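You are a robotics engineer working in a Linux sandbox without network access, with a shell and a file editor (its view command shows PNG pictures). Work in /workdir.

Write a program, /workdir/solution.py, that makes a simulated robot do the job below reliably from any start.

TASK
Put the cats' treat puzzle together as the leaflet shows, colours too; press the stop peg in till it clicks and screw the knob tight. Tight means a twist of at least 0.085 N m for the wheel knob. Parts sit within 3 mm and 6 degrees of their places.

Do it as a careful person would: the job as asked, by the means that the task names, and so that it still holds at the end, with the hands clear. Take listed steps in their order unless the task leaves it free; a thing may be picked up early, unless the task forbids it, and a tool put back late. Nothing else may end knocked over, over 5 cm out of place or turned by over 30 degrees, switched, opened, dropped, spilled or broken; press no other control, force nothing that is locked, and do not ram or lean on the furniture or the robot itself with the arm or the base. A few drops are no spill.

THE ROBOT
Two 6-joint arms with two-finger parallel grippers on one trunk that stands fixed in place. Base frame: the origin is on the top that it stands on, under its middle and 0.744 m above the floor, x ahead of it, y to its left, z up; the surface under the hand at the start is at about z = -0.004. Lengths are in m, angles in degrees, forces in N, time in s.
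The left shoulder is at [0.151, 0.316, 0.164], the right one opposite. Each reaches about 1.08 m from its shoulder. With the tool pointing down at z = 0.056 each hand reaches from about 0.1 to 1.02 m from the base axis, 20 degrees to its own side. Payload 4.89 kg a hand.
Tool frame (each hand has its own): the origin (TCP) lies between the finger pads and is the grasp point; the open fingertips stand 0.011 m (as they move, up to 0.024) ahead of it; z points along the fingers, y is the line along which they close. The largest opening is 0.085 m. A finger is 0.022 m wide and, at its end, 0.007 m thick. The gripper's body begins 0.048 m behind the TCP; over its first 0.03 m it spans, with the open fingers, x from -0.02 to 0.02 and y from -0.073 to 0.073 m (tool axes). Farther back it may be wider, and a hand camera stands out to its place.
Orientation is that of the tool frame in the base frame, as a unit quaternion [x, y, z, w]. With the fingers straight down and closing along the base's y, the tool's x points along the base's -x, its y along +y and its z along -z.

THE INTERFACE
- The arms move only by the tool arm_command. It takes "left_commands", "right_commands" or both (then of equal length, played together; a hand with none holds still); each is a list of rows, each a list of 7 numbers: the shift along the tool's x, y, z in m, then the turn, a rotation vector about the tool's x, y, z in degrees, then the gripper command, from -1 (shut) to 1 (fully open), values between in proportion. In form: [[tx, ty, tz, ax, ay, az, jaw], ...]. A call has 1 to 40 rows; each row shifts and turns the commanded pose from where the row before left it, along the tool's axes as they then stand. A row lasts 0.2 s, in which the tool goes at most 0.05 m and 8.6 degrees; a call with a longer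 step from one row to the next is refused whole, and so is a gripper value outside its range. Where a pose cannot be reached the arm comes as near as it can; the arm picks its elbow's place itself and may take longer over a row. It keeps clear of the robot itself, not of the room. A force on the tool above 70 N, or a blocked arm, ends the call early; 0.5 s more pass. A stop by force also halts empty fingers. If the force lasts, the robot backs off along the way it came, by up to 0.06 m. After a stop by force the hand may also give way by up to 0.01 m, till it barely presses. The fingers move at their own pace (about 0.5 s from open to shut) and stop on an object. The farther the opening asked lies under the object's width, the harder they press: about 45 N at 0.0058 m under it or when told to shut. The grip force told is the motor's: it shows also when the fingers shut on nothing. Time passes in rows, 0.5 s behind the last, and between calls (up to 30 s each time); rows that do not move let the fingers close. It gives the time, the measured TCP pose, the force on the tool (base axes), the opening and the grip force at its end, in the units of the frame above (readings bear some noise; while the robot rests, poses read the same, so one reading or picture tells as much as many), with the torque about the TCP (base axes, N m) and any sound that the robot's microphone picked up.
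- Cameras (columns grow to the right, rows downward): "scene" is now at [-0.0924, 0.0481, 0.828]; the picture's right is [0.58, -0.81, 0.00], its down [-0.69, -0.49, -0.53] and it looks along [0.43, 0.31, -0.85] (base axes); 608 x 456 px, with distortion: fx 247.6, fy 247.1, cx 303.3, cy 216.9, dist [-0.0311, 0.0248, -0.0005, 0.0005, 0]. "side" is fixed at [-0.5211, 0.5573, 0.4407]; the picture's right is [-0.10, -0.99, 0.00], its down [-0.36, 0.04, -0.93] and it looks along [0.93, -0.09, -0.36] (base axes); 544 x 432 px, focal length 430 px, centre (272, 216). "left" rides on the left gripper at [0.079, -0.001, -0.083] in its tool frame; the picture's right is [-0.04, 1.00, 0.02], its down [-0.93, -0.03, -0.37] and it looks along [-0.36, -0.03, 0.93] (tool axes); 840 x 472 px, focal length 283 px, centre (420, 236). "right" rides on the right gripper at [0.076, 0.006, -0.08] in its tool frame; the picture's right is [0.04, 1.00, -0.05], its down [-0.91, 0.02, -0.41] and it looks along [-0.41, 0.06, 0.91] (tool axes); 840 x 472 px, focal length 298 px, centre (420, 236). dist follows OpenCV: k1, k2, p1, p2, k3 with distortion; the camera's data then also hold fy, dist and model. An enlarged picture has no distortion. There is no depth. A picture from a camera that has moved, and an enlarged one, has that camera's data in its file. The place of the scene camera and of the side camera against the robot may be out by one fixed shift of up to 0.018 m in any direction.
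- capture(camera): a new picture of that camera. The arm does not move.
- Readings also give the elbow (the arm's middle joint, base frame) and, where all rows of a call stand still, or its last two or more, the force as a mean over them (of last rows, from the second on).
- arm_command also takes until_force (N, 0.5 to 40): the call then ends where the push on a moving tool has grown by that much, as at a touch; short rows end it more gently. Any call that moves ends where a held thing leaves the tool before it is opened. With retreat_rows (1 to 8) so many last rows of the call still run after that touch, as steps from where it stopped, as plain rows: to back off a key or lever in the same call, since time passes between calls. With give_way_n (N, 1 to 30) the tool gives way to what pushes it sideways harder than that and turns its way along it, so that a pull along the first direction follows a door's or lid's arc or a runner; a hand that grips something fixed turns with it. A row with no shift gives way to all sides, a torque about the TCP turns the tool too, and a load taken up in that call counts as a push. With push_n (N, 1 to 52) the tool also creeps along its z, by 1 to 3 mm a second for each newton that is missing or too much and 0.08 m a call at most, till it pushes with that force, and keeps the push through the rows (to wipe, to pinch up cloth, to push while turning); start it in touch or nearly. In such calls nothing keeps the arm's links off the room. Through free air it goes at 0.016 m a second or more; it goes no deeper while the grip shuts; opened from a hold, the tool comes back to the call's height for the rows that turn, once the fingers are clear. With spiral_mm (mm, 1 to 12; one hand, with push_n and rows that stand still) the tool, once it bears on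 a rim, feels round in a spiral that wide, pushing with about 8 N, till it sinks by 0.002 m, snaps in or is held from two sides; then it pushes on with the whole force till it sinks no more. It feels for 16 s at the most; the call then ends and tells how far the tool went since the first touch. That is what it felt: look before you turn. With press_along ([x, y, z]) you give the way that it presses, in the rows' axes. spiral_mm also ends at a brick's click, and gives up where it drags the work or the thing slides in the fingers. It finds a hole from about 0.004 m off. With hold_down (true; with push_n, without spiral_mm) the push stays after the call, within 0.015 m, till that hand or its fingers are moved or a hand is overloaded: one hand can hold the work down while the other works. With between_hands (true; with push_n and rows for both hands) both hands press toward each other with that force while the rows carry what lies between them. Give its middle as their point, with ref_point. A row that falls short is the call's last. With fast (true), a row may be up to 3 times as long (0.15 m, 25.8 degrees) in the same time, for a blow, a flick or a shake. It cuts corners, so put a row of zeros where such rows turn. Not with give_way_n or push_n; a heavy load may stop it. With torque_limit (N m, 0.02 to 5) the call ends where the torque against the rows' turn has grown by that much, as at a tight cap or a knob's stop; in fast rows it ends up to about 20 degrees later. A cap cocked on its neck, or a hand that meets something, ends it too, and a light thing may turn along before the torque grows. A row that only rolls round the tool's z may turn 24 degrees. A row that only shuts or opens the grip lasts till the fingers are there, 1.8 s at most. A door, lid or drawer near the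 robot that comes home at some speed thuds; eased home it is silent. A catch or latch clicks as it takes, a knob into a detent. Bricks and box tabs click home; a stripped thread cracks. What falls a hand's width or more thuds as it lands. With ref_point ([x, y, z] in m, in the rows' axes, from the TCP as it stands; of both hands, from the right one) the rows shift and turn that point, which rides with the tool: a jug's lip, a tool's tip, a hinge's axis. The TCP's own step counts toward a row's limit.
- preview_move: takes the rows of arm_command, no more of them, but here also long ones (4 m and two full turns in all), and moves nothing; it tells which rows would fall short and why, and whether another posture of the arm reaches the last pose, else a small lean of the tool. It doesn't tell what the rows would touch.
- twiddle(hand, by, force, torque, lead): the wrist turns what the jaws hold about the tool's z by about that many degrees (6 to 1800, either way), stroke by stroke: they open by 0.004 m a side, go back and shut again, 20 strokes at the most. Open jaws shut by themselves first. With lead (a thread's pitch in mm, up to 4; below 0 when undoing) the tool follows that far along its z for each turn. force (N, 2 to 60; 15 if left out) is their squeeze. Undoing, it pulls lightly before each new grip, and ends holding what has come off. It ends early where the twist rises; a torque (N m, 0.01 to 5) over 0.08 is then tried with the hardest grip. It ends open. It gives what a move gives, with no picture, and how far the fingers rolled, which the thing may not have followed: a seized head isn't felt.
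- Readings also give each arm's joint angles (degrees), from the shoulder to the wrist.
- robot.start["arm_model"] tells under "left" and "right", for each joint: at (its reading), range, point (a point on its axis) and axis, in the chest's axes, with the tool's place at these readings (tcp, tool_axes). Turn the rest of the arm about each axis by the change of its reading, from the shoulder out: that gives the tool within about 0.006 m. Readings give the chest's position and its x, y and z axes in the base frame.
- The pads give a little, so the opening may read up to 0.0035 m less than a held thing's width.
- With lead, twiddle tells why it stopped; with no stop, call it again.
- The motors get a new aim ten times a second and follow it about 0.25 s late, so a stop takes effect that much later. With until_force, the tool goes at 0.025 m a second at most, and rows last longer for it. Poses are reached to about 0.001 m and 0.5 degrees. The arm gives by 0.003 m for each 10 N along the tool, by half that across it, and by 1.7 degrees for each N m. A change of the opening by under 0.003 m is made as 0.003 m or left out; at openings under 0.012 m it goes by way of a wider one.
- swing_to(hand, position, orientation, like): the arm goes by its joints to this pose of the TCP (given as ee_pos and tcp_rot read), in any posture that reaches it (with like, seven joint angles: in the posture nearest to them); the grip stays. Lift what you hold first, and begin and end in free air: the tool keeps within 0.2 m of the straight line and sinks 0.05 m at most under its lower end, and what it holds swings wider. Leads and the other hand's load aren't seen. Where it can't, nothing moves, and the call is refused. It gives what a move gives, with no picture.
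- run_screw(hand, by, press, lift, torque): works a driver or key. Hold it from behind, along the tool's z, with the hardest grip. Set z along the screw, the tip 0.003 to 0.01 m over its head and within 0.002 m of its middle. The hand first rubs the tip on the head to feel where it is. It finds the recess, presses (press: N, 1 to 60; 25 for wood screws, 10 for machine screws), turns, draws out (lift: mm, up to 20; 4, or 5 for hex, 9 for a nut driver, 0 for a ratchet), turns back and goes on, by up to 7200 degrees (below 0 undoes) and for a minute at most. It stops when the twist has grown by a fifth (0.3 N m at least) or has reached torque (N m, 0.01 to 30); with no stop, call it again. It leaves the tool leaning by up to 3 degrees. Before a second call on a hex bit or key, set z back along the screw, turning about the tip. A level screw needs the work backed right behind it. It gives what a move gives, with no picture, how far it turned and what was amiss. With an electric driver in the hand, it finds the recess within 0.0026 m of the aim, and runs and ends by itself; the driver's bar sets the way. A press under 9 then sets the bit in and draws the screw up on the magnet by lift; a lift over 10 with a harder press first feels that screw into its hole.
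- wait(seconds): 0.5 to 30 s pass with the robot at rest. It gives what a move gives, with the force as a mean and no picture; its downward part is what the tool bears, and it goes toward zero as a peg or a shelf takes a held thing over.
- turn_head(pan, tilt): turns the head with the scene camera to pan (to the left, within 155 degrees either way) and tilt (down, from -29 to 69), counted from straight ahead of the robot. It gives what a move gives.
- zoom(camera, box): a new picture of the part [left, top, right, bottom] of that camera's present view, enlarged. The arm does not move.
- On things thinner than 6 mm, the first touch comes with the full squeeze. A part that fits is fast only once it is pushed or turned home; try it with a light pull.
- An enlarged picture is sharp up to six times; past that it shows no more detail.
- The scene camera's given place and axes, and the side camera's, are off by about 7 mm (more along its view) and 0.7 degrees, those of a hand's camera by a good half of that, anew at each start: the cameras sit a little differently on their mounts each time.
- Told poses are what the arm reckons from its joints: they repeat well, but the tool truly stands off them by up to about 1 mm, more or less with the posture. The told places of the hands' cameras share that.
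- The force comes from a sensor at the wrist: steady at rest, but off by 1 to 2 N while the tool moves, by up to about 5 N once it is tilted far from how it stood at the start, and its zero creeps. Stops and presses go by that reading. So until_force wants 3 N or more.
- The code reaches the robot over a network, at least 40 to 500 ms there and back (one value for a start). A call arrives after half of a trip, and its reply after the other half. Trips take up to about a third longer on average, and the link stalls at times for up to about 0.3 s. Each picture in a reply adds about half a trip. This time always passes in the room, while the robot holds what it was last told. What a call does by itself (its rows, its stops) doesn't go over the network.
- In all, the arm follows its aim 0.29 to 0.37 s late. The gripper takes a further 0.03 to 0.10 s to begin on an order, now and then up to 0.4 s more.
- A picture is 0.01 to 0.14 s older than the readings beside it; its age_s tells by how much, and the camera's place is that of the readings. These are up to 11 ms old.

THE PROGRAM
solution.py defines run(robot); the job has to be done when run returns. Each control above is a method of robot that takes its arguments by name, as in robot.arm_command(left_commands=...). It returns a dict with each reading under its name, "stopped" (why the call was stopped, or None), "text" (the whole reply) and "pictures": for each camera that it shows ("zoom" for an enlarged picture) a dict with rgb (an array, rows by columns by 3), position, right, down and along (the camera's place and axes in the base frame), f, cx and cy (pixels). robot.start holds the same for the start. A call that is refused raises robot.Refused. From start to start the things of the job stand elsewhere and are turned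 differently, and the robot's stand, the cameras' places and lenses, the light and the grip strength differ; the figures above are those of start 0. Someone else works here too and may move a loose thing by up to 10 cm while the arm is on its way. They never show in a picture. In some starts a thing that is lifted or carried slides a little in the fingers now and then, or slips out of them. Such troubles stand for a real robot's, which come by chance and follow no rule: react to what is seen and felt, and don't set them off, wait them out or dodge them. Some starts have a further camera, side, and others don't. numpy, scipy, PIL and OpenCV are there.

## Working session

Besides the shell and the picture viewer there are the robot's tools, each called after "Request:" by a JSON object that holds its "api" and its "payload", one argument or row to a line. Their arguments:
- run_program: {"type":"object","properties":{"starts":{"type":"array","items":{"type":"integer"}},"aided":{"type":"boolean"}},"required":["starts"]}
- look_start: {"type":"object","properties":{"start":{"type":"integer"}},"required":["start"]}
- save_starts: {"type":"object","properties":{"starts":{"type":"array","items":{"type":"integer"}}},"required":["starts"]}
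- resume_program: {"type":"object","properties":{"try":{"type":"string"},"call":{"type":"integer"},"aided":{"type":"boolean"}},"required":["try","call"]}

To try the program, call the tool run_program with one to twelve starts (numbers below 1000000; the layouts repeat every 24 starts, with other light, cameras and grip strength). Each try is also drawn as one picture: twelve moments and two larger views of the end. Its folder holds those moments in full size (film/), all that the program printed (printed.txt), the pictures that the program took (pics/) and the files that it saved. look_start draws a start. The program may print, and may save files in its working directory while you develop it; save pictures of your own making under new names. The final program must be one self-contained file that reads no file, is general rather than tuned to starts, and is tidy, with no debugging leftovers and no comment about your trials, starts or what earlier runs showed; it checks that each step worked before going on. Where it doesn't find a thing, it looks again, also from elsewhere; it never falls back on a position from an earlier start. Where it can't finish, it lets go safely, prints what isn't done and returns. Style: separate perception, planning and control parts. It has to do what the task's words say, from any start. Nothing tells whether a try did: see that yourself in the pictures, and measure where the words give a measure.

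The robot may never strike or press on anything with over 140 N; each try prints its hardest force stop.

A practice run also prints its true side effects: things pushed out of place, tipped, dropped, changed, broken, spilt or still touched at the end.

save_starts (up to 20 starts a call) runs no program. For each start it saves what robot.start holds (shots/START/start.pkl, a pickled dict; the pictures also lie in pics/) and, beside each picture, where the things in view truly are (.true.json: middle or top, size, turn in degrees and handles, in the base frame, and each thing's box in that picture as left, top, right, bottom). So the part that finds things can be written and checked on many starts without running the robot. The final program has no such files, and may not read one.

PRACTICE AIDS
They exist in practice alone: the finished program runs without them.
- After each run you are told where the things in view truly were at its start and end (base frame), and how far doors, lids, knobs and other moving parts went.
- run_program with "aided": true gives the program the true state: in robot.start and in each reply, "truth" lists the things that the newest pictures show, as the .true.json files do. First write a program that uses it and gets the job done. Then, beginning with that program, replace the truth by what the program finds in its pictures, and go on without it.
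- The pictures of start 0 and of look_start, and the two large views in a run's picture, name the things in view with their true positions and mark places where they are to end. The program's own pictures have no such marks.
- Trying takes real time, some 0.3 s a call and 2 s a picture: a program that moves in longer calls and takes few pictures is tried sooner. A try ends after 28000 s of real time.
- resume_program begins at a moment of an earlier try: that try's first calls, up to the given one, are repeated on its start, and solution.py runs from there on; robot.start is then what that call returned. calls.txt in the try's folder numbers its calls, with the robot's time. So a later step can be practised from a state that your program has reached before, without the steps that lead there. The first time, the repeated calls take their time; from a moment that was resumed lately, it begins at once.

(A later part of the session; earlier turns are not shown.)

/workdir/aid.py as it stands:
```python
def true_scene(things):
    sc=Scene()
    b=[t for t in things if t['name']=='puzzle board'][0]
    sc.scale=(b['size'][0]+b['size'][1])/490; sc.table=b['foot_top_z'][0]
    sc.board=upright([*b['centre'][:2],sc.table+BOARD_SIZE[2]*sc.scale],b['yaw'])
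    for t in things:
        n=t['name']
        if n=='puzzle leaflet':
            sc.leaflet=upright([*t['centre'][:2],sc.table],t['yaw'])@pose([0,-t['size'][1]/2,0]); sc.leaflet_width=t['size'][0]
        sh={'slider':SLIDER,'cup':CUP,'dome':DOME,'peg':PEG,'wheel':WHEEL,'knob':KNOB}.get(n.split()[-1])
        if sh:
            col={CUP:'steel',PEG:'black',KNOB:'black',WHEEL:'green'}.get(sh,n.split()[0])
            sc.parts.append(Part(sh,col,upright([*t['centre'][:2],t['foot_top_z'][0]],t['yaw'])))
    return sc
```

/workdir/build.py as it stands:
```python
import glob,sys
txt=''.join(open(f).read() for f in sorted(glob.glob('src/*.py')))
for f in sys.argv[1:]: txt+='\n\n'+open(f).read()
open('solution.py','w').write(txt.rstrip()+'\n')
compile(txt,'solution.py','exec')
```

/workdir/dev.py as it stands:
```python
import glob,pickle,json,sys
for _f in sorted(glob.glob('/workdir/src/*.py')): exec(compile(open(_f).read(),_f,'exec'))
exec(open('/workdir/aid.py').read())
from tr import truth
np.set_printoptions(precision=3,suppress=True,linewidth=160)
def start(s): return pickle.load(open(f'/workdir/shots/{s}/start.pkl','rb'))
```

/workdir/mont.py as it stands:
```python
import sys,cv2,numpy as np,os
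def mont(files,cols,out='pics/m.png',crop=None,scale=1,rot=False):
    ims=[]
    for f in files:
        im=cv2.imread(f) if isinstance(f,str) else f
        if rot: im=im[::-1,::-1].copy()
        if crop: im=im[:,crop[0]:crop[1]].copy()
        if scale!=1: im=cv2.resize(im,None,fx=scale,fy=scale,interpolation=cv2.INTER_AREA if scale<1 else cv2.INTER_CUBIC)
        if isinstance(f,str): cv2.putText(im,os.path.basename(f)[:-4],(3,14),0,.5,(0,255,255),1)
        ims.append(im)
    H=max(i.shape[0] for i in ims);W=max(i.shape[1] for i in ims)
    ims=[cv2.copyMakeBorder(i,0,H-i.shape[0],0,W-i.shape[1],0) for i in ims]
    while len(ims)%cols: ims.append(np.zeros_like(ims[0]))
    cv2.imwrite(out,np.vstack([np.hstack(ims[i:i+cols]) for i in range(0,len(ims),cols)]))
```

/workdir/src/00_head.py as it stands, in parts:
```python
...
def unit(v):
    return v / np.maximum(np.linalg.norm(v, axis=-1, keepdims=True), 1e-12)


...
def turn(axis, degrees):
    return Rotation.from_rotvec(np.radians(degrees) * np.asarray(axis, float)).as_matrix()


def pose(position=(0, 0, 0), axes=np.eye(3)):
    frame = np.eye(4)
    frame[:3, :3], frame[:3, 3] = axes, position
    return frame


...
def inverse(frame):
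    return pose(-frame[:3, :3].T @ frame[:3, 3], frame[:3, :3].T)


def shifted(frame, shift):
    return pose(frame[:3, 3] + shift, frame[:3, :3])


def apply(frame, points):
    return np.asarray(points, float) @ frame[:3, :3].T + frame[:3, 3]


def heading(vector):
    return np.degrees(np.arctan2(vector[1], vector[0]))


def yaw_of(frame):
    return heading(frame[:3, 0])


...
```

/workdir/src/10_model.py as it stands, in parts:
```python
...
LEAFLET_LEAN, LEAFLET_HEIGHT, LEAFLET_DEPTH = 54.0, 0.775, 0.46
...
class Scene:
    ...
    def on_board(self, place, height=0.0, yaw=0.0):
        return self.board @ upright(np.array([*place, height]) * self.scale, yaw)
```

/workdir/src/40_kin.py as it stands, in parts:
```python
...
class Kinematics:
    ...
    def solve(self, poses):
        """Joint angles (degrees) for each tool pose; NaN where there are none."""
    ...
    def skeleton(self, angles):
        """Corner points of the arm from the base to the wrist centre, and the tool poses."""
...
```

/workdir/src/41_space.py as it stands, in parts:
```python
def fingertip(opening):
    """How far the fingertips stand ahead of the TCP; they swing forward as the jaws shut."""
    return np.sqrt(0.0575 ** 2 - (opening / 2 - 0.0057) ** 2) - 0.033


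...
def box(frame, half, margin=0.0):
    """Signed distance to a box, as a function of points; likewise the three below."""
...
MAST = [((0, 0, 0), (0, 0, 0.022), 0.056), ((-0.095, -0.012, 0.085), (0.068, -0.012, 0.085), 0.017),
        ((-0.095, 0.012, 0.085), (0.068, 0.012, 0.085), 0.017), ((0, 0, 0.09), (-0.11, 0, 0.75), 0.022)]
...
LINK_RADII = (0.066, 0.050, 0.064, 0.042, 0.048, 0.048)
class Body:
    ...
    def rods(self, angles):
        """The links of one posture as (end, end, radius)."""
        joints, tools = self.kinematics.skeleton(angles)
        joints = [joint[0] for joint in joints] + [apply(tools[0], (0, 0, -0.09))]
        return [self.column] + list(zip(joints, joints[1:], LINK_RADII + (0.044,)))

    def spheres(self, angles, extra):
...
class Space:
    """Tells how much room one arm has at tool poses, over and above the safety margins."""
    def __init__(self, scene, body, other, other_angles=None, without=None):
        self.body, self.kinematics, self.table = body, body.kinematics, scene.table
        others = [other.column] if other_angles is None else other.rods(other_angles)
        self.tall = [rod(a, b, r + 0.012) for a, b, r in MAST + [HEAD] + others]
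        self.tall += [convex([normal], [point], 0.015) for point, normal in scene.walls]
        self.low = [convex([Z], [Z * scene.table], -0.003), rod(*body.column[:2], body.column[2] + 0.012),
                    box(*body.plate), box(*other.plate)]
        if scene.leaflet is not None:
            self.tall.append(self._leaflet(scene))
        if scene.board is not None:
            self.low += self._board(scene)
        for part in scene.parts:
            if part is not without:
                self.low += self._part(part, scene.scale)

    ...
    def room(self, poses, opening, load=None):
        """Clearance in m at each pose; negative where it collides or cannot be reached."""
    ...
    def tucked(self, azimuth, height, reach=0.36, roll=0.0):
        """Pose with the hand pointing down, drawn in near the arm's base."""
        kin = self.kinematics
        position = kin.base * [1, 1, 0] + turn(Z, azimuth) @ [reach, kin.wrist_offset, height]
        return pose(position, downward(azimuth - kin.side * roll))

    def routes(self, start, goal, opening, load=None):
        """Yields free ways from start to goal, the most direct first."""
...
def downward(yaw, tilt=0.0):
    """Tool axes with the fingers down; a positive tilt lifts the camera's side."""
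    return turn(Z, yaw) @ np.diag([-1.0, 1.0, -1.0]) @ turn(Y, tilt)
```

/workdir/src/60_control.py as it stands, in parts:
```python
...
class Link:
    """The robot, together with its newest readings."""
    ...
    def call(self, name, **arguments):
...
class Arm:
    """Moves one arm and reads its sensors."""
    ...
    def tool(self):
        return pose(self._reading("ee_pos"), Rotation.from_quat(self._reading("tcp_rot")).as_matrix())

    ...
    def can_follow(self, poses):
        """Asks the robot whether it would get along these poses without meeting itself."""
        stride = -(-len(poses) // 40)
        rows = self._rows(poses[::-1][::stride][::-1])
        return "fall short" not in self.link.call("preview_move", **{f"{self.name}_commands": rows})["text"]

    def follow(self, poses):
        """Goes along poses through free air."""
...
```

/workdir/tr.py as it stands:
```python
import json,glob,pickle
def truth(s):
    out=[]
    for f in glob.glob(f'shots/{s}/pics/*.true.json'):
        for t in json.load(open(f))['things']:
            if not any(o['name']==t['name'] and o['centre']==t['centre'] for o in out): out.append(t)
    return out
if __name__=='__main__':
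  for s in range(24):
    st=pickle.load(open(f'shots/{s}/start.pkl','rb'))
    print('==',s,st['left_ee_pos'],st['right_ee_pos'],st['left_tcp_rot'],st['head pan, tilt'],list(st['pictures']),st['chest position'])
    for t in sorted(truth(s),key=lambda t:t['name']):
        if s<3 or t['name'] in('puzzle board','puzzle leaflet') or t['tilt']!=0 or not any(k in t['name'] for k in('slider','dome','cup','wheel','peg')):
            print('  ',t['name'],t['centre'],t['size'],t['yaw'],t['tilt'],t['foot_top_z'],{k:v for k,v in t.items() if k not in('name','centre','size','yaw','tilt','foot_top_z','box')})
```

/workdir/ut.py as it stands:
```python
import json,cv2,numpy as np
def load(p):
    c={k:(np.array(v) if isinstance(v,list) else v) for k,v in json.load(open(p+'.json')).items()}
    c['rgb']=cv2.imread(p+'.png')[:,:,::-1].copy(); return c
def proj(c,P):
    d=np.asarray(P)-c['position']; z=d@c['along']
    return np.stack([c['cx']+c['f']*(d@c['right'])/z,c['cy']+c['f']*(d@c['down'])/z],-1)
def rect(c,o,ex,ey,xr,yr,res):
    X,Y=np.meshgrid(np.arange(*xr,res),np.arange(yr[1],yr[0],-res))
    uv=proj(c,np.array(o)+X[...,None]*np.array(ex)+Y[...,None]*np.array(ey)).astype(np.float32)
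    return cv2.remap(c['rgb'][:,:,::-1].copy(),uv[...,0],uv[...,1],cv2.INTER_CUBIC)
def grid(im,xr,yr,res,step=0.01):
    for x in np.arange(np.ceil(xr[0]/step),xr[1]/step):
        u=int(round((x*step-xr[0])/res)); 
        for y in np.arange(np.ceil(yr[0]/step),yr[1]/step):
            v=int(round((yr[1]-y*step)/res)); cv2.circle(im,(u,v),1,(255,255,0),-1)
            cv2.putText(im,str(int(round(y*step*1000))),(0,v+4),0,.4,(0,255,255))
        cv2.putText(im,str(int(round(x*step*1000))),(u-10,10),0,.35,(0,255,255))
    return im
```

```bash
cd /workdir; df -h . | tail -1; python3 - <<'E'
import re
p='src/41_space.py';s=open(p).read()
s=s.replace('''        joints = [joint[0] for joint in joints] + [apply(tools[0], (0, 0, -0.09))]
        return [self.column] + list(zip(joints, joints[1:], LINK_RADII + (0.044,)))
''','''        palm, left, right, camera = apply(tools[0], [(0, 0, -0.09), (0, 0.04, -0.03), (0, -0.04, -0.03),
                                                     (0.085, 0, -0.095)])
        joints = [joint[0] for joint in joints] + [palm]
        return [self.column, *zip(joints, joints[1:], LINK_RADII + (0.044,)), (left, right, 0.055),
                (palm, camera, 0.03)]
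''')
s=s.replace("box(*body.plate), box(*other.plate)]","box(*body.plate, 0.003), box(*other.plate, 0.003)]")
open(p,'w').write(s)
E
cat > src/20_view.py <<'E'
# ======================================================================================
# Perception: pictures and edges
# ======================================================================================

BALL = unit(np.array([p for p in itertools.product((-1, 0, 1), repeat=3) if any(p)], float)) * 1.08


@dataclass(eq=False)
class View:
    """A pinhole picture. The camera's frame has x to the right, y down and z along the view."""
    told: np.ndarray                 # where the robot says the camera was
    mount: np.ndarray                # how the camera truly sits against that; shared by a camera's views
    focal: float
    centre: np.ndarray
    size: tuple
    image: np.ndarray = None         # RGB, from 0 to 1
    clear: np.ndarray = None         # 0 where the robot itself is in the picture

    @property
    def frame(self):
        return self.told @ self.mount

    @property
    def position(self):
        return self.frame[:3, 3]

    def project(self, points):
        local = apply(inverse(self.frame), points)
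        return self.centre + self.focal * local[..., :2] / np.maximum(local[..., 2:], 0.004)

    def on_level(self, pixels, z):
        """Where the rays through pixels meet the level z."""
        flat = (np.asarray(pixels, float) - self.centre) / self.focal
        rays = np.concatenate([flat, np.ones_like(flat[..., :1])], -1) @ self.frame[:3, :3].T
        return self.position + rays * (z - self.position[2]) / np.minimum(rays[..., 2:], -1e-3)

    def pixel_size(self, points):
        return np.maximum((points - self.position) @ self.frame[:3, 2], 0.004) / self.focal

    def cover(self, solids, grow=0):
        """Mask of the pixels that convex solids cover."""
        mask = np.zeros(self.size[::-1], np.uint8)
        for solid in solids:
            if ((solid - self.position) @ self.frame[:3, 2]).max() > 0.02:
                outline = cv2.convexHull(np.clip(self.project(solid) * 8, -1e5, 1e5).astype(np.int32))
                cv2.fillConvexPoly(mask, outline, 1, shift=3)
        return cv2.dilate(mask, disc(grow)) > 0

    def hiding(self, solids, grow=3):
        """The same view, with what lies behind the solids counted as unseen."""
        clear = ~self.cover(solids, grow)
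        return replace(self, clear=clear if self.clear is None else self.clear & clear)

    def shows(self, pixels):
        return sample(self.clear.astype(np.float32), pixels) > 0.99


def disc(radius):
    return cv2.getStructuringElement(cv2.MORPH_ELLIPSE, (2 * int(radius) + 1,) * 2)


def blur(image, sigma):
    return cv2.GaussianBlur(np.float32(image), (0, 0), sigma)


def sample(image, pixels):
    """Values of an image at an array of pixel places; 0 outside of it."""
    flat = np.clip(np.reshape(pixels, (-1, 2)), -9, 9999).astype(np.float32)
    padded = np.vstack([flat, np.zeros((1024 - len(flat) % 1024, 2), np.float32)]).reshape(-1, 1024, 2)
    values = cv2.remap(image, padded, None, cv2.INTER_LINEAR).reshape(-1, *image.shape[2:])
    return values[:len(flat)].reshape(np.shape(pixels)[:-1] + image.shape[2:])


E
cat > src/61_camera.py <<'E'
def finger_solids(opening):
    """Convex pieces, in the tool frame, that make up what a hand camera sees of its own fingers."""
    tip, half = fingertip(opening), opening / 2
    outlines = [(0.011, [(half, tip), (half + 0.008, tip), (half, tip - 0.038), (half + 0.008, tip - 0.038)]),
                (0.010, [(half + 0.007, tip - 0.004), (half + 0.016, tip - 0.022), (half + 0.017, tip - 0.040),
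                         (half + 0.001, tip - 0.040)]),
                (0.015, [(half + 0.001, tip - 0.038), (half + 0.018, tip - 0.036), (half + 0.033, tip - 0.048),
                         (half + 0.030, tip - 0.060), (half + 0.001, tip - 0.050)]),
                (0.020, [(half + 0.001, tip - 0.041), (half + 0.008, tip - 0.037), (half + 0.015, tip - 0.043),
                         (0.006, -0.078), (0.021, -0.078)]),
                (0.015, [(half + 0.018, tip - 0.046), (half + 0.033, tip - 0.048), (0.072, -0.090),
                         (0.046, -0.090)])]
    return [np.array([(x, side * y, z) for x in (-width, width) for y, z in outline])
            for width, outline in outlines for side in (-1, 1)]


def rod_solids(a, b, radius):
    stops = np.linspace(a, b, int(np.linalg.norm(np.subtract(b, a)) / 0.08) + 2)
    return [np.vstack([p + radius * BALL, q + radius * BALL]) for p, q in zip(stops, stops[1:])]


def camera_frame(picture):
    axes = np.stack([picture["right"], picture["down"], picture["along"]], 1)
    return pose(picture["position"], Rotation.from_matrix(axes).as_matrix())


class HandCamera:
    """Takes pictures with one hand's camera and knows where the robot hides the view."""

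    def __init__(self, arm, other):
        self.arm, self.other = arm, other
        picture = arm.link.call("capture", camera=arm.name)["pictures"][arm.name]
        self.on_tool = inverse(arm.tool) @ camera_frame(picture)
        self.mount, self.calibrated = np.eye(4), False
        self.lens = self._lens(picture)

    @staticmethod
    def _lens(picture):
        return picture["f"], np.array([picture["cx"], picture["cy"]]) - 0.5, picture["rgb"].shape[1::-1]

    def _robot_solids(self, tool, opening):
        body = self.arm.body
        rods = MAST + body.rods(body.kinematics.solve(tool))[:6] + self.other.body.rods(self.other.angles)
        solids = [solid for a, b, radius in rods for solid in rod_solids(a, b, radius)]
        solids += [apply(frame, np.sign(BALL) * half) for frame, half in (body.plate, self.other.body.plate)]
        return solids + [apply(tool, solid) for solid in finger_solids(opening)]

    def foresee(self, tool, opening):
        """The view, without its image, that the camera would have at a tool pose."""
        return View(tool @ self.on_tool, self.mount, *self.lens).hiding(self._robot_solids(tool, opening))

    def look(self, at=None):
        """A new picture; if points are given, one enlarged about them."""
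        arm = self.arm
        if at is None:
            picture = arm.link.call("capture", camera=arm.name)["pictures"][arm.name]
        else:
            whole = View(arm.tool @ self.on_tool, self.mount, *self.lens)
            pixels = whole.project(at)
            low = np.clip(pixels.min(0), 0, np.subtract(whole.size, 80))
            high = np.clip(pixels.max(0), low + 80, whole.size)
            picture = arm.link.call("zoom", camera=arm.name, box=np.r_[low, high].astype(int).tolist())
            picture = picture["pictures"]["zoom"]
        view = View(camera_frame(picture), self.mount, *self._lens(picture), np.float32(picture["rgb"]) / 255)
        doubt = 0.001 if self.calibrated else 0.005
        return view.hiding(self._robot_solids(arm.tool, arm.opening), doubt / 0.11 * view.focal)


E
cat > x_data.py <<'E'
import pickle
def run(robot):
    link=Link(robot);L=Arm(link,'left');Rr=Arm(link,'right')
    meta=[]
    def note(tag): meta.append((tag,{k:v for k,v in link.readings.items() if k not in('pictures','text')}))
    cam=HandCamera(L,Rr);note('first')
    def shot(tag,at=None): cam.look(at);note(tag)
    things={}
    def upd():
        for t in link.readings['truth']: things[t['name'],tuple(t['centre'])]=t
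        return true_scene(list(things.values()))
    sc=upd()
    def go(a,o,T):
        for way in itertools.islice(Space(sc,a.body,o.body,o.angles).routes(a.tool,T,a.opening),3):
            if a.can_follow(way): a.follow(way);return True
        print('no way');return False
    try:
        go(Rr,L,shifted(Rr.tool,Z*(0.42-Rr.tool[2,3])))
        go(Rr,L,Space(sc,Rr.body,L.body).tucked(45,0.55))
        go(L,Rr,shifted(L.tool,Z*(0.42-L.tool[2,3])))
        sp=Space(sc,L.body,Rr.body,Rr.angles)
        for roll in(-110,0,110):
            go(L,Rr,sp.tucked(5,0.46,0.36,roll));shot('over');sc=upd()
        sp=Space(sc,L.body,Rr.body,Rr.angles);kin=sp.kinematics
        done=False
        for h in(0.15,0.2,0.25):
          for off in((0,0),(0,30),(30,40),(0,60),(60,60),(0,90),(60,100)):
            q=kin.solve(pose(sc.on_board(off)[:3,3]+Z*h,downward(0)))
            if np.isnan(q).any(): continue
            Q=np.repeat(q,4,0);Q[:,5]=(135,45,-45,-135);P=kin.skeleton(Q)[1]
            if not done and sp.room(P,.085).min()>.012:
                done=True;c=P[0][:3,3]
                for T in P: go(L,Rr,T);shot('roll')
        for T in [pose(c+Z*.15,downward(yaw_of(sc.board)+90))]:
            if go(L,Rr,T): shot('cal')
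        for y,tilt,d in((0,35,.13),(180,35,.13),(90,0,.09),(90,30,.16)):
            A=downward(yaw_of(sc.board)+y,tilt);T=pose(sc.on_board((0,20))[:3,3]-A[:,2]*d,A)
            if sp.room([T],.085)[0]>.012 and go(L,Rr,T): shot('cal')
        pan=apply(sc.leaflet@pose(axes=turn(X,LEAFLET_LEAN)),np.array([[.1,.02,0],[.48,.02,0],[.1,.25,0],[.48,.25,0]])*sc.leaflet_width)
        A=downward(yaw_of(sc.leaflet)+90,-15);T=pose(pan.mean(0)-A[:,2]*.25,A)
        if go(L,Rr,T): shot('leaflet');shot('panel',pan)
        for az,reach,roll in((-35,.36,90),(-35,.5,150),(-45,.36,-150)):
            if go(L,Rr,sp.tucked(az,0.3,reach,roll)): shot('survey');sc=upd()
        for p in sorted(sc.parts,key=lambda p:heading(p.position-kin.base)):
            sp=Space(sc,L.body,Rr.body,Rr.angles,p);w=p.shape.grip_width*sc.scale
            for tilt in(0,15,30,45):
                G=[pose(p.position+Z*(p.shape.grip_low*sc.scale+0.011*np.sin(np.radians(tilt)))-A[:,2]*fingertip(w),A) for A in(downward(y,tilt) for y in range(0,360,15))]
                H=[g@pose(-Z*.075) for g in G]
                r=np.minimum(sp.room(G,w+.016),sp.room(H,.085)-.003)
                if r.max()>0:
                    k=np.argmax(np.where(r>0,-np.abs(np.nan_to_num(kin.solve(H)[:,5])),-999))
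                    if go(L,Rr,H[k]): shot('part '+p.colour+' '+p.shape.name,p.position+Z*.015+BALL*(p.shape.radius*sc.scale+.02))
                    break
    except Setback as e: print(e)
    pickle.dump(meta,open('meta.pkl','wb'))
E
python3 build.py aid.py x_data.py
```

```text
/dev/vda        252G  1.6G   80G   2% /
```

Request:
{"api": "run_program", "payload": {
  "starts": [0,2,5,7,10,12],
  "aided": true
}}

```text
start 0: the program ran to its end; ended at 100 s after 93 calls; force stops 0; side effects: none; picture: runs/009_start0/film.png
truly, at the start (base frame, m): puzzle board middle [0.391, 0.407, 0.024], turned -124.0 degrees; blue slider middle [0.18, 0.08, 0.014], turned -177.0 degrees; treat cup middle [0.265, 0.048, 0.011], turned -135.0 degrees; blue dome middle [0.41, 0.684, 0.014], turned -142.0 degrees; yellow slider middle [0.087, 0.276, 0.014], turned -127.0 degrees; treat cup middle [0.668, 0.463, 0.011], turned -104.0 degrees; yellow dome middle [0.698, 0.601, 0.014], turned -134.0 degrees; red slider middle [0.208, 0.256, 0.014], turned -126.0 degrees; treat cup middle [0.452, 0.752, 0.011], turned -126.0 degrees; red dome middle [0.69, 0.766, 0.014], turned -118.0 degrees; treat wheel middle [0.306, 0.181, 0.005], turned -123.0 degrees; stop peg middle [0.516, 0.569, 0.011], turned -106.0 degrees; wheel knob middle [0.044, 0.181, 0.005], turned 173.0 degrees; puzzle leaflet middle [0.56, 0.138, 0.123], turned -141.0 degrees
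truly, at the end (base frame, m): puzzle board middle [0.391, 0.407, 0.024], turned -124.0 degrees; blue slider middle [0.18, 0.08, 0.014], turned -177.0 degrees; treat cup middle [0.265, 0.048, 0.011], turned -135.0 degrees; blue dome middle [0.41, 0.684, 0.014], turned -142.0 degrees; yellow slider middle [0.087, 0.276, 0.014], turned -127.0 degrees; treat cup middle [0.668, 0.463, 0.011], turned -104.0 degrees; yellow dome middle [0.698, 0.601, 0.014], turned -134.0 degrees; red slider middle [0.208, 0.256, 0.014], turned -126.0 degrees; treat cup middle [0.452, 0.752, 0.011], turned -126.0 degrees; red dome middle [0.69, 0.766, 0.014], turned -118.0 degrees; treat wheel middle [0.306, 0.181, 0.005], turned -123.0 degrees; stop peg middle [0.516, 0.569, 0.011], turned -106.0 degrees; wheel knob middle [0.044, 0.181, 0.005], turned 173.0 degrees

start 2: the program ran to its end; ended at 122 s after 93 calls; force stops 0; side effects: none; picture: runs/009_start2/film.png
truly, at the start (base frame, m): puzzle board middle [0.42, 0.414, 0.022], turned -129.0 degrees; blue slider middle [0.212, 0.456, 0.011], turned -179.0 degrees; treat cup middle [0.644, 0.579, 0.009], turned -177.0 degrees; blue dome middle [0.626, 0.515, 0.012], turned -111.0 degrees; yellow slider middle [0.045, 0.182, 0.011], turned 172.0 degrees; treat cup middle [0.457, 0.713, 0.009], turned -108.0 degrees; yellow dome middle [0.383, 0.645, 0.012], turned -118.0 degrees; red slider middle [0.161, 0.351, 0.011], turned -158.0 degrees; treat cup middle [0.536, 0.634, 0.009], turned -132.0 degrees; red dome middle [0.722, 0.641, 0.012], turned -113.0 degrees; treat wheel middle [0.287, 0.166, 0.003], turned -81.0 degrees; stop peg middle [0.204, 0.067, 0.009], turned -147.0 degrees;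 wheel knob middle [0.02, 0.109, 0.003], turned -159.0 degrees; puzzle leaflet middle [0.72, 0.299, 0.118], turned -123.0 degrees
truly, at the end (base frame, m): puzzle board middle [0.42, 0.414, 0.022], turned -129.0 degrees; blue slider middle [0.212, 0.456, 0.011], turned -179.0 degrees; treat cup middle [0.644, 0.579, 0.009], turned -177.0 degrees; blue dome middle [0.626, 0.515, 0.012], turned -111.0 degrees; yellow slider middle [0.045, 0.182, 0.011], turned 172.0 degrees; treat cup middle [0.457, 0.713, 0.009], turned -108.0 degrees; yellow dome middle [0.383, 0.645, 0.012], turned -118.0 degrees; red slider middle [0.161, 0.351, 0.011], turned -158.0 degrees; treat cup middle [0.536, 0.634, 0.009], turned -132.0 degrees; red dome middle [0.722, 0.641, 0.012], turned -113.0 degrees; treat wheel middle [0.287, 0.166, 0.003], turned -81.0 degrees; stop peg middle [0.204, 0.067, 0.009], turned -147.0 degrees; wheel knob middle [0.02, 0.109, 0.003], turned -159.0 degrees

start 5: the program ran to its end; ended at 123 s after 87 calls; force stops 0; side effects: none; picture: runs/009_start5/film.png
truly, at the start (base frame, m): puzzle board middle [0.298, 0.266, 0.02], turned -133.0 degrees; red slider middle [0.416, 0.44, 0.011], turned 172.0 degrees; treat cup middle [0.229, 0.38, 0.009], turned -93.0 degrees; red dome middle [0.614, 0.485, 0.011], turned -141.0 degrees; yellow slider middle [-0.097, 0.132, 0.011], turned 177.0 degrees; treat cup middle [0.375, 0.525, 0.009], turned -129.0 degrees; yellow dome middle [0.464, 0.55, 0.011], turned -86.0 degrees; blue slider middle [0.136, 0.008, 0.011], turned 88.0 degrees; treat cup middle [0.107, 0.268, 0.009], turned -151.0 degrees; blue dome middle [0.538, 0.383, 0.011], turned -95.0 degrees; treat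 wheel middle [0.228, -0.031, 0.003], turned -133.0 degrees; stop peg middle [0.031, 0.081, 0.009], turned -150.0 degrees; wheel knob middle [0.009, -0.103, 0.003], turned -134.0 degrees; puzzle leaflet middle [0.538, 0.136, 0.121], turned -138.0 degrees
truly, at the end (base frame, m): puzzle board middle [0.298, 0.266, 0.02], turned -133.0 degrees; red slider middle [0.416, 0.44, 0.011], turned 172.0 degrees; treat cup middle [0.229, 0.38, 0.009], turned -93.0 degrees; red dome middle [0.614, 0.485, 0.011], turned -141.0 degrees; yellow slider middle [-0.097, 0.132, 0.011], turned 177.0 degrees; treat cup middle [0.375, 0.525, 0.009], turned -129.0 degrees; yellow dome middle [0.464, 0.55, 0.011], turned -86.0 degrees; blue slider middle [0.136, 0.008, 0.011], turned 88.0 degrees; treat cup middle [0.107, 0.268, 0.009], turned -151.0 degrees; blue dome middle [0.538, 0.383, 0.011], turned -95.0 degrees; treat wheel middle [0.228, -0.031, 0.003], turned -133.0 degrees; stop peg middle [0.031, 0.081, 0.009], turned -150.0 degrees; wheel knob middle [0.009, -0.103, 0.003], turned -134.0 degrees; puzzle leaflet middle [0.538, 0.136, 0.121], turned -138.0 degrees
no way
no way

start 7: the program ran to its end; ended at 99 s after 81 calls; force stops 0; side effects: none; picture: runs/009_start7/film.png
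truly, at the start (base frame, m): puzzle board middle [0.252, 0.257, 0.024], turned -126.0 degrees; blue slider middle [0.519, 0.53, 0.015], turned 44.0 degrees; treat cup middle [-0.025, 0.108, 0.013], turned -100.0 degrees; blue dome middle [0.349, 0.423, 0.015], turned -126.0 degrees; yellow slider middle [0.297, 0.554, 0.015], turned 16.0 degrees; treat cup middle [0.031, -0.121, 0.013], turned -159.0 degrees; yellow dome middle [0.478, 0.391, 0.015], turned -140.0 degrees; red slider middle [0.404, 0.486, 0.015], turned 5.0 degrees; treat cup middle [0.095, 0.067, 0.013], turned -105.0 degrees; red dome middle [0.396, 0.58, 0.015], turned -150.0 degrees; treat wheel middle [0.156, -0.043, 0.007], turned -124.0 degrees; wheel knob middle [0.045, -0.21, 0.007], turned -106.0 degrees; puzzle leaflet middle [0.457, -0.026, 0.142], turned -141.0 degrees
truly, at the end (base frame, m): puzzle board middle [0.252, 0.257, 0.024], turned -126.0 degrees; blue slider middle [0.519, 0.53, 0.015], turned 44.0 degrees; treat cup middle [-0.025, 0.108, 0.013], turned -100.0 degrees; blue dome middle [0.349, 0.423, 0.015], turned -126.0 degrees; yellow slider middle [0.297, 0.554, 0.015], turned 16.0 degrees; treat cup middle [0.031, -0.121, 0.013], turned -159.0 degrees; yellow dome middle [0.478, 0.391, 0.015], turned -140.0 degrees; red slider middle [0.404, 0.486, 0.015], turned 5.0 degrees; treat cup middle [0.095, 0.067, 0.013], turned -105.0 degrees; red dome middle [0.396, 0.58, 0.015], turned -150.0 degrees; treat wheel middle [0.156, -0.043, 0.007], turned -124.0 degrees; stop peg middle [-0.095, -0.022, 0.013], turned -156.0 degrees; wheel knob middle [0.045, -0.21, 0.007], turned -106.0 degrees
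no way
no way
no way
no way

start 10: the program ran to its end; ended at 132 s after 91 calls; force stops 0; side effects: none; picture: runs/009_start10/film.png
truly, at the start (base frame, m): puzzle board middle [0.245, 0.055, 0.019], turned -90.0 degrees; red slider middle [0.048, -0.106, 0.01], turned -82.0 degrees; treat cup middle [0.268, 0.502, 0.008], turned -124.0 degrees; red dome middle [0.337, 0.256, 0.011], turned -136.0 degrees; blue slider middle [0.182, -0.189, 0.01], turned -79.0 degrees; treat cup middle [0.208, 0.307, 0.008], turned -101.0 degrees; blue dome middle [0.264, -0.183, 0.011], turned -72.0 degrees; yellow slider middle [0.105, 0.178, 0.01], turned -101.0 degrees; treat cup middle [0.211, 0.402, 0.008], turned -68.0 degrees; yellow dome middle [0.239, -0.252, 0.011], turned -132.0 degrees; treat wheel middle [0.35, -0.218, 0.003], turned -104.0 degrees; stop peg middle [0.364, 0.4, 0.008], turned -119.0 degrees; wheel knob middle [0.08, -0.292, 0.002], turned -92.0 degrees; puzzle leaflet middle [0.606, 0.056, 0.128], turned -90.0 degrees
truly, at the end (base frame, m): puzzle board middle [0.245, 0.055, 0.019], turned -90.0 degrees; red slider middle [0.048, -0.106, 0.01], turned -82.0 degrees; treat cup middle [0.268, 0.502, 0.008], turned -124.0 degrees; red dome middle [0.337, 0.256, 0.011], turned -136.0 degrees; blue slider middle [0.182, -0.189, 0.01], turned -79.0 degrees; treat cup middle [0.208, 0.307, 0.008], turned -101.0 degrees; blue dome middle [0.264, -0.183, 0.011], turned -72.0 degrees; yellow slider middle [0.105, 0.178, 0.01], turned -101.0 degrees; treat cup middle [0.211, 0.402, 0.008], turned -68.0 degrees; yellow dome middle [0.239, -0.252, 0.011], turned -132.0 degrees; treat wheel middle [0.35, -0.218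, 0.003], turned -104.0 degrees; stop peg middle [0.364, 0.4, 0.008], turned -119.0 degrees; wheel knob middle [0.08, -0.292, 0.002], turned -92.0 degrees
no way

start 12: the program ran to its end; ended at 124 s after 94 calls; force stops 0; side effects: none; picture: runs/009_start12/film.png
truly, at the start (base frame, m): puzzle board middle [0.26, 0.346, 0.025], turned -116.0 degrees; blue slider middle [0.08, 0.04, 0.016], turned 147.0 degrees; treat cup middle [0.309, 0.528, 0.014], turned -121.0 degrees; blue dome middle [0.595, 0.671, 0.016], turned -129.0 degrees; yellow slider middle [0.382, 0.643, 0.016], turned -16.0 degrees; treat cup middle [0.193, 0.517, 0.014], turned -124.0 degrees; yellow dome middle [0.466, 0.626, 0.016], turned -90.0 degrees; red slider middle [0.114, -0.055, 0.016], turned 115.0 degrees; treat cup middle [0.213, 0.125, 0.014], turned -80.0 degrees; red dome middle [0.509, 0.458, 0.016], turned -171.0 degrees; treat wheel middle [0.261, 0.017, 0.008], turned -110.0 degrees; stop peg middle [0.109, 0.117, 0.014], turned -150.0 degrees; wheel knob middle [0.126, -0.109, 0.008], turned -106.0 degrees; puzzle leaflet middle [0.544, 0.11, 0.124], turned -118.0 degrees
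truly, at the end (base frame, m): puzzle board middle [0.26, 0.346, 0.025], turned -116.0 degrees; blue slider middle [0.08, 0.04, 0.016], turned 147.0 degrees; treat cup middle [0.309, 0.528, 0.014], turned -121.0 degrees; blue dome middle [0.595, 0.671, 0.016], turned -129.0 degrees; yellow slider middle [0.382, 0.643, 0.016], turned -16.0 degrees; treat cup middle [0.193, 0.517, 0.014], turned -124.0 degrees; yellow dome middle [0.466, 0.626, 0.016], turned -90.0 degrees; red slider middle [0.114, -0.055, 0.016], turned 115.0 degrees; treat cup middle [0.213, 0.125, 0.014], turned -80.0 degrees; red dome middle [0.509, 0.458, 0.016], turned -171.0 degrees; treat wheel middle [0.261, 0.017, 0.008], turned -110.0 degrees; stop peg middle [0.109, 0.117, 0.014], turned -150.0 degrees; wheel knob middle [0.126, -0.109, 0.008], turned -106.0 degrees
```

```bash
cd /workdir; ls runs; du -sh runs
```

```text
003_start10
004_start10
006_start10
007_start10
008_start10
009_start0
009_start10
009_start12
009_start2
009_start5
009_start7
169M	runs
```

```bash
cd /workdir; cat >> dev.py <<'E'
import ut,os
from mont import mont
class FakeLink:
    def __init__(s,st): s.readings=dict(st);s.pic=None
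    def call(s,name,camera=None,box=None): return {'pictures':{camera:s.pic,'zoom':s.pic}}
def dataset(d):
    """views of an x_data run: returns (true scene, camera, [(tag, view, readings)])"""
    meta=pickle.load(open(d+'/meta.pkl','rb'))
    files=[f[:-4] for f in sorted(glob.glob(d+'/pics/*.png')) if '000_' not in os.path.basename(f)]
    link=FakeLink(start(0));L=Arm(link,'left');R=Arm(link,'right');out=[];things={}
    for (tag,rd),f in zip(meta,files):
        link.readings.update(rd);link.pic=ut.load(f)
        for t in rd['truth']: things[t['name'],tuple(t['centre'])]=t
        if tag=='first': cam=HandCamera(L,R)
        out.append((tag,cam.look(),rd))
    for t in truth(int(d.split('start')[-1])%24):
        if t['name']=='puzzle leaflet' and not any(k[0]==t['name'] for k in things): things[t['name'],0]=t
    return true_scene(list(things.values())),cam,out
def bgr(v,mask=True):
    im=(v.image[:,:,::-1]*255).astype(np.uint8).copy()
    if mask: cv2.drawContours(im,cv2.findContours((~v.clear).astype(np.uint8),cv2.RETR_LIST,cv2.CHAIN_APPROX_NONE)[0],-1,(255,0,255))
    return im
E
rm pics/m.png; python3 - <<'E'
from dev import *
ims=[]
for s,idx in((2,(1,2,3,4)),(5,(1,2,3,15)),(12,(2,3,6,14))):
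    sc,cam,V=dataset(f'runs/009_start{s}');print([t for t,_,_ in V][:18])
    ims+=[bgr(V[i][1]) for i in idx]
mont(ims,3,scale=.75)
E
```

```text
['first', 'over', 'over', 'over', 'roll', 'roll', 'roll', 'roll', 'cal', 'cal', 'cal', 'cal', 'cal', 'leaflet', 'panel', 'survey', 'survey', 'survey']
['first', 'over', 'over', 'over', 'roll', 'roll', 'roll', 'roll', 'cal', 'cal', 'cal', 'cal', 'cal', 'leaflet', 'panel', 'survey', 'survey', 'survey']
['first', 'over', 'over', 'over', 'roll', 'roll', 'roll', 'roll', 'cal', 'cal', 'cal', 'cal', 'cal', 'leaflet', 'panel', 'survey', 'survey', 'survey']
```

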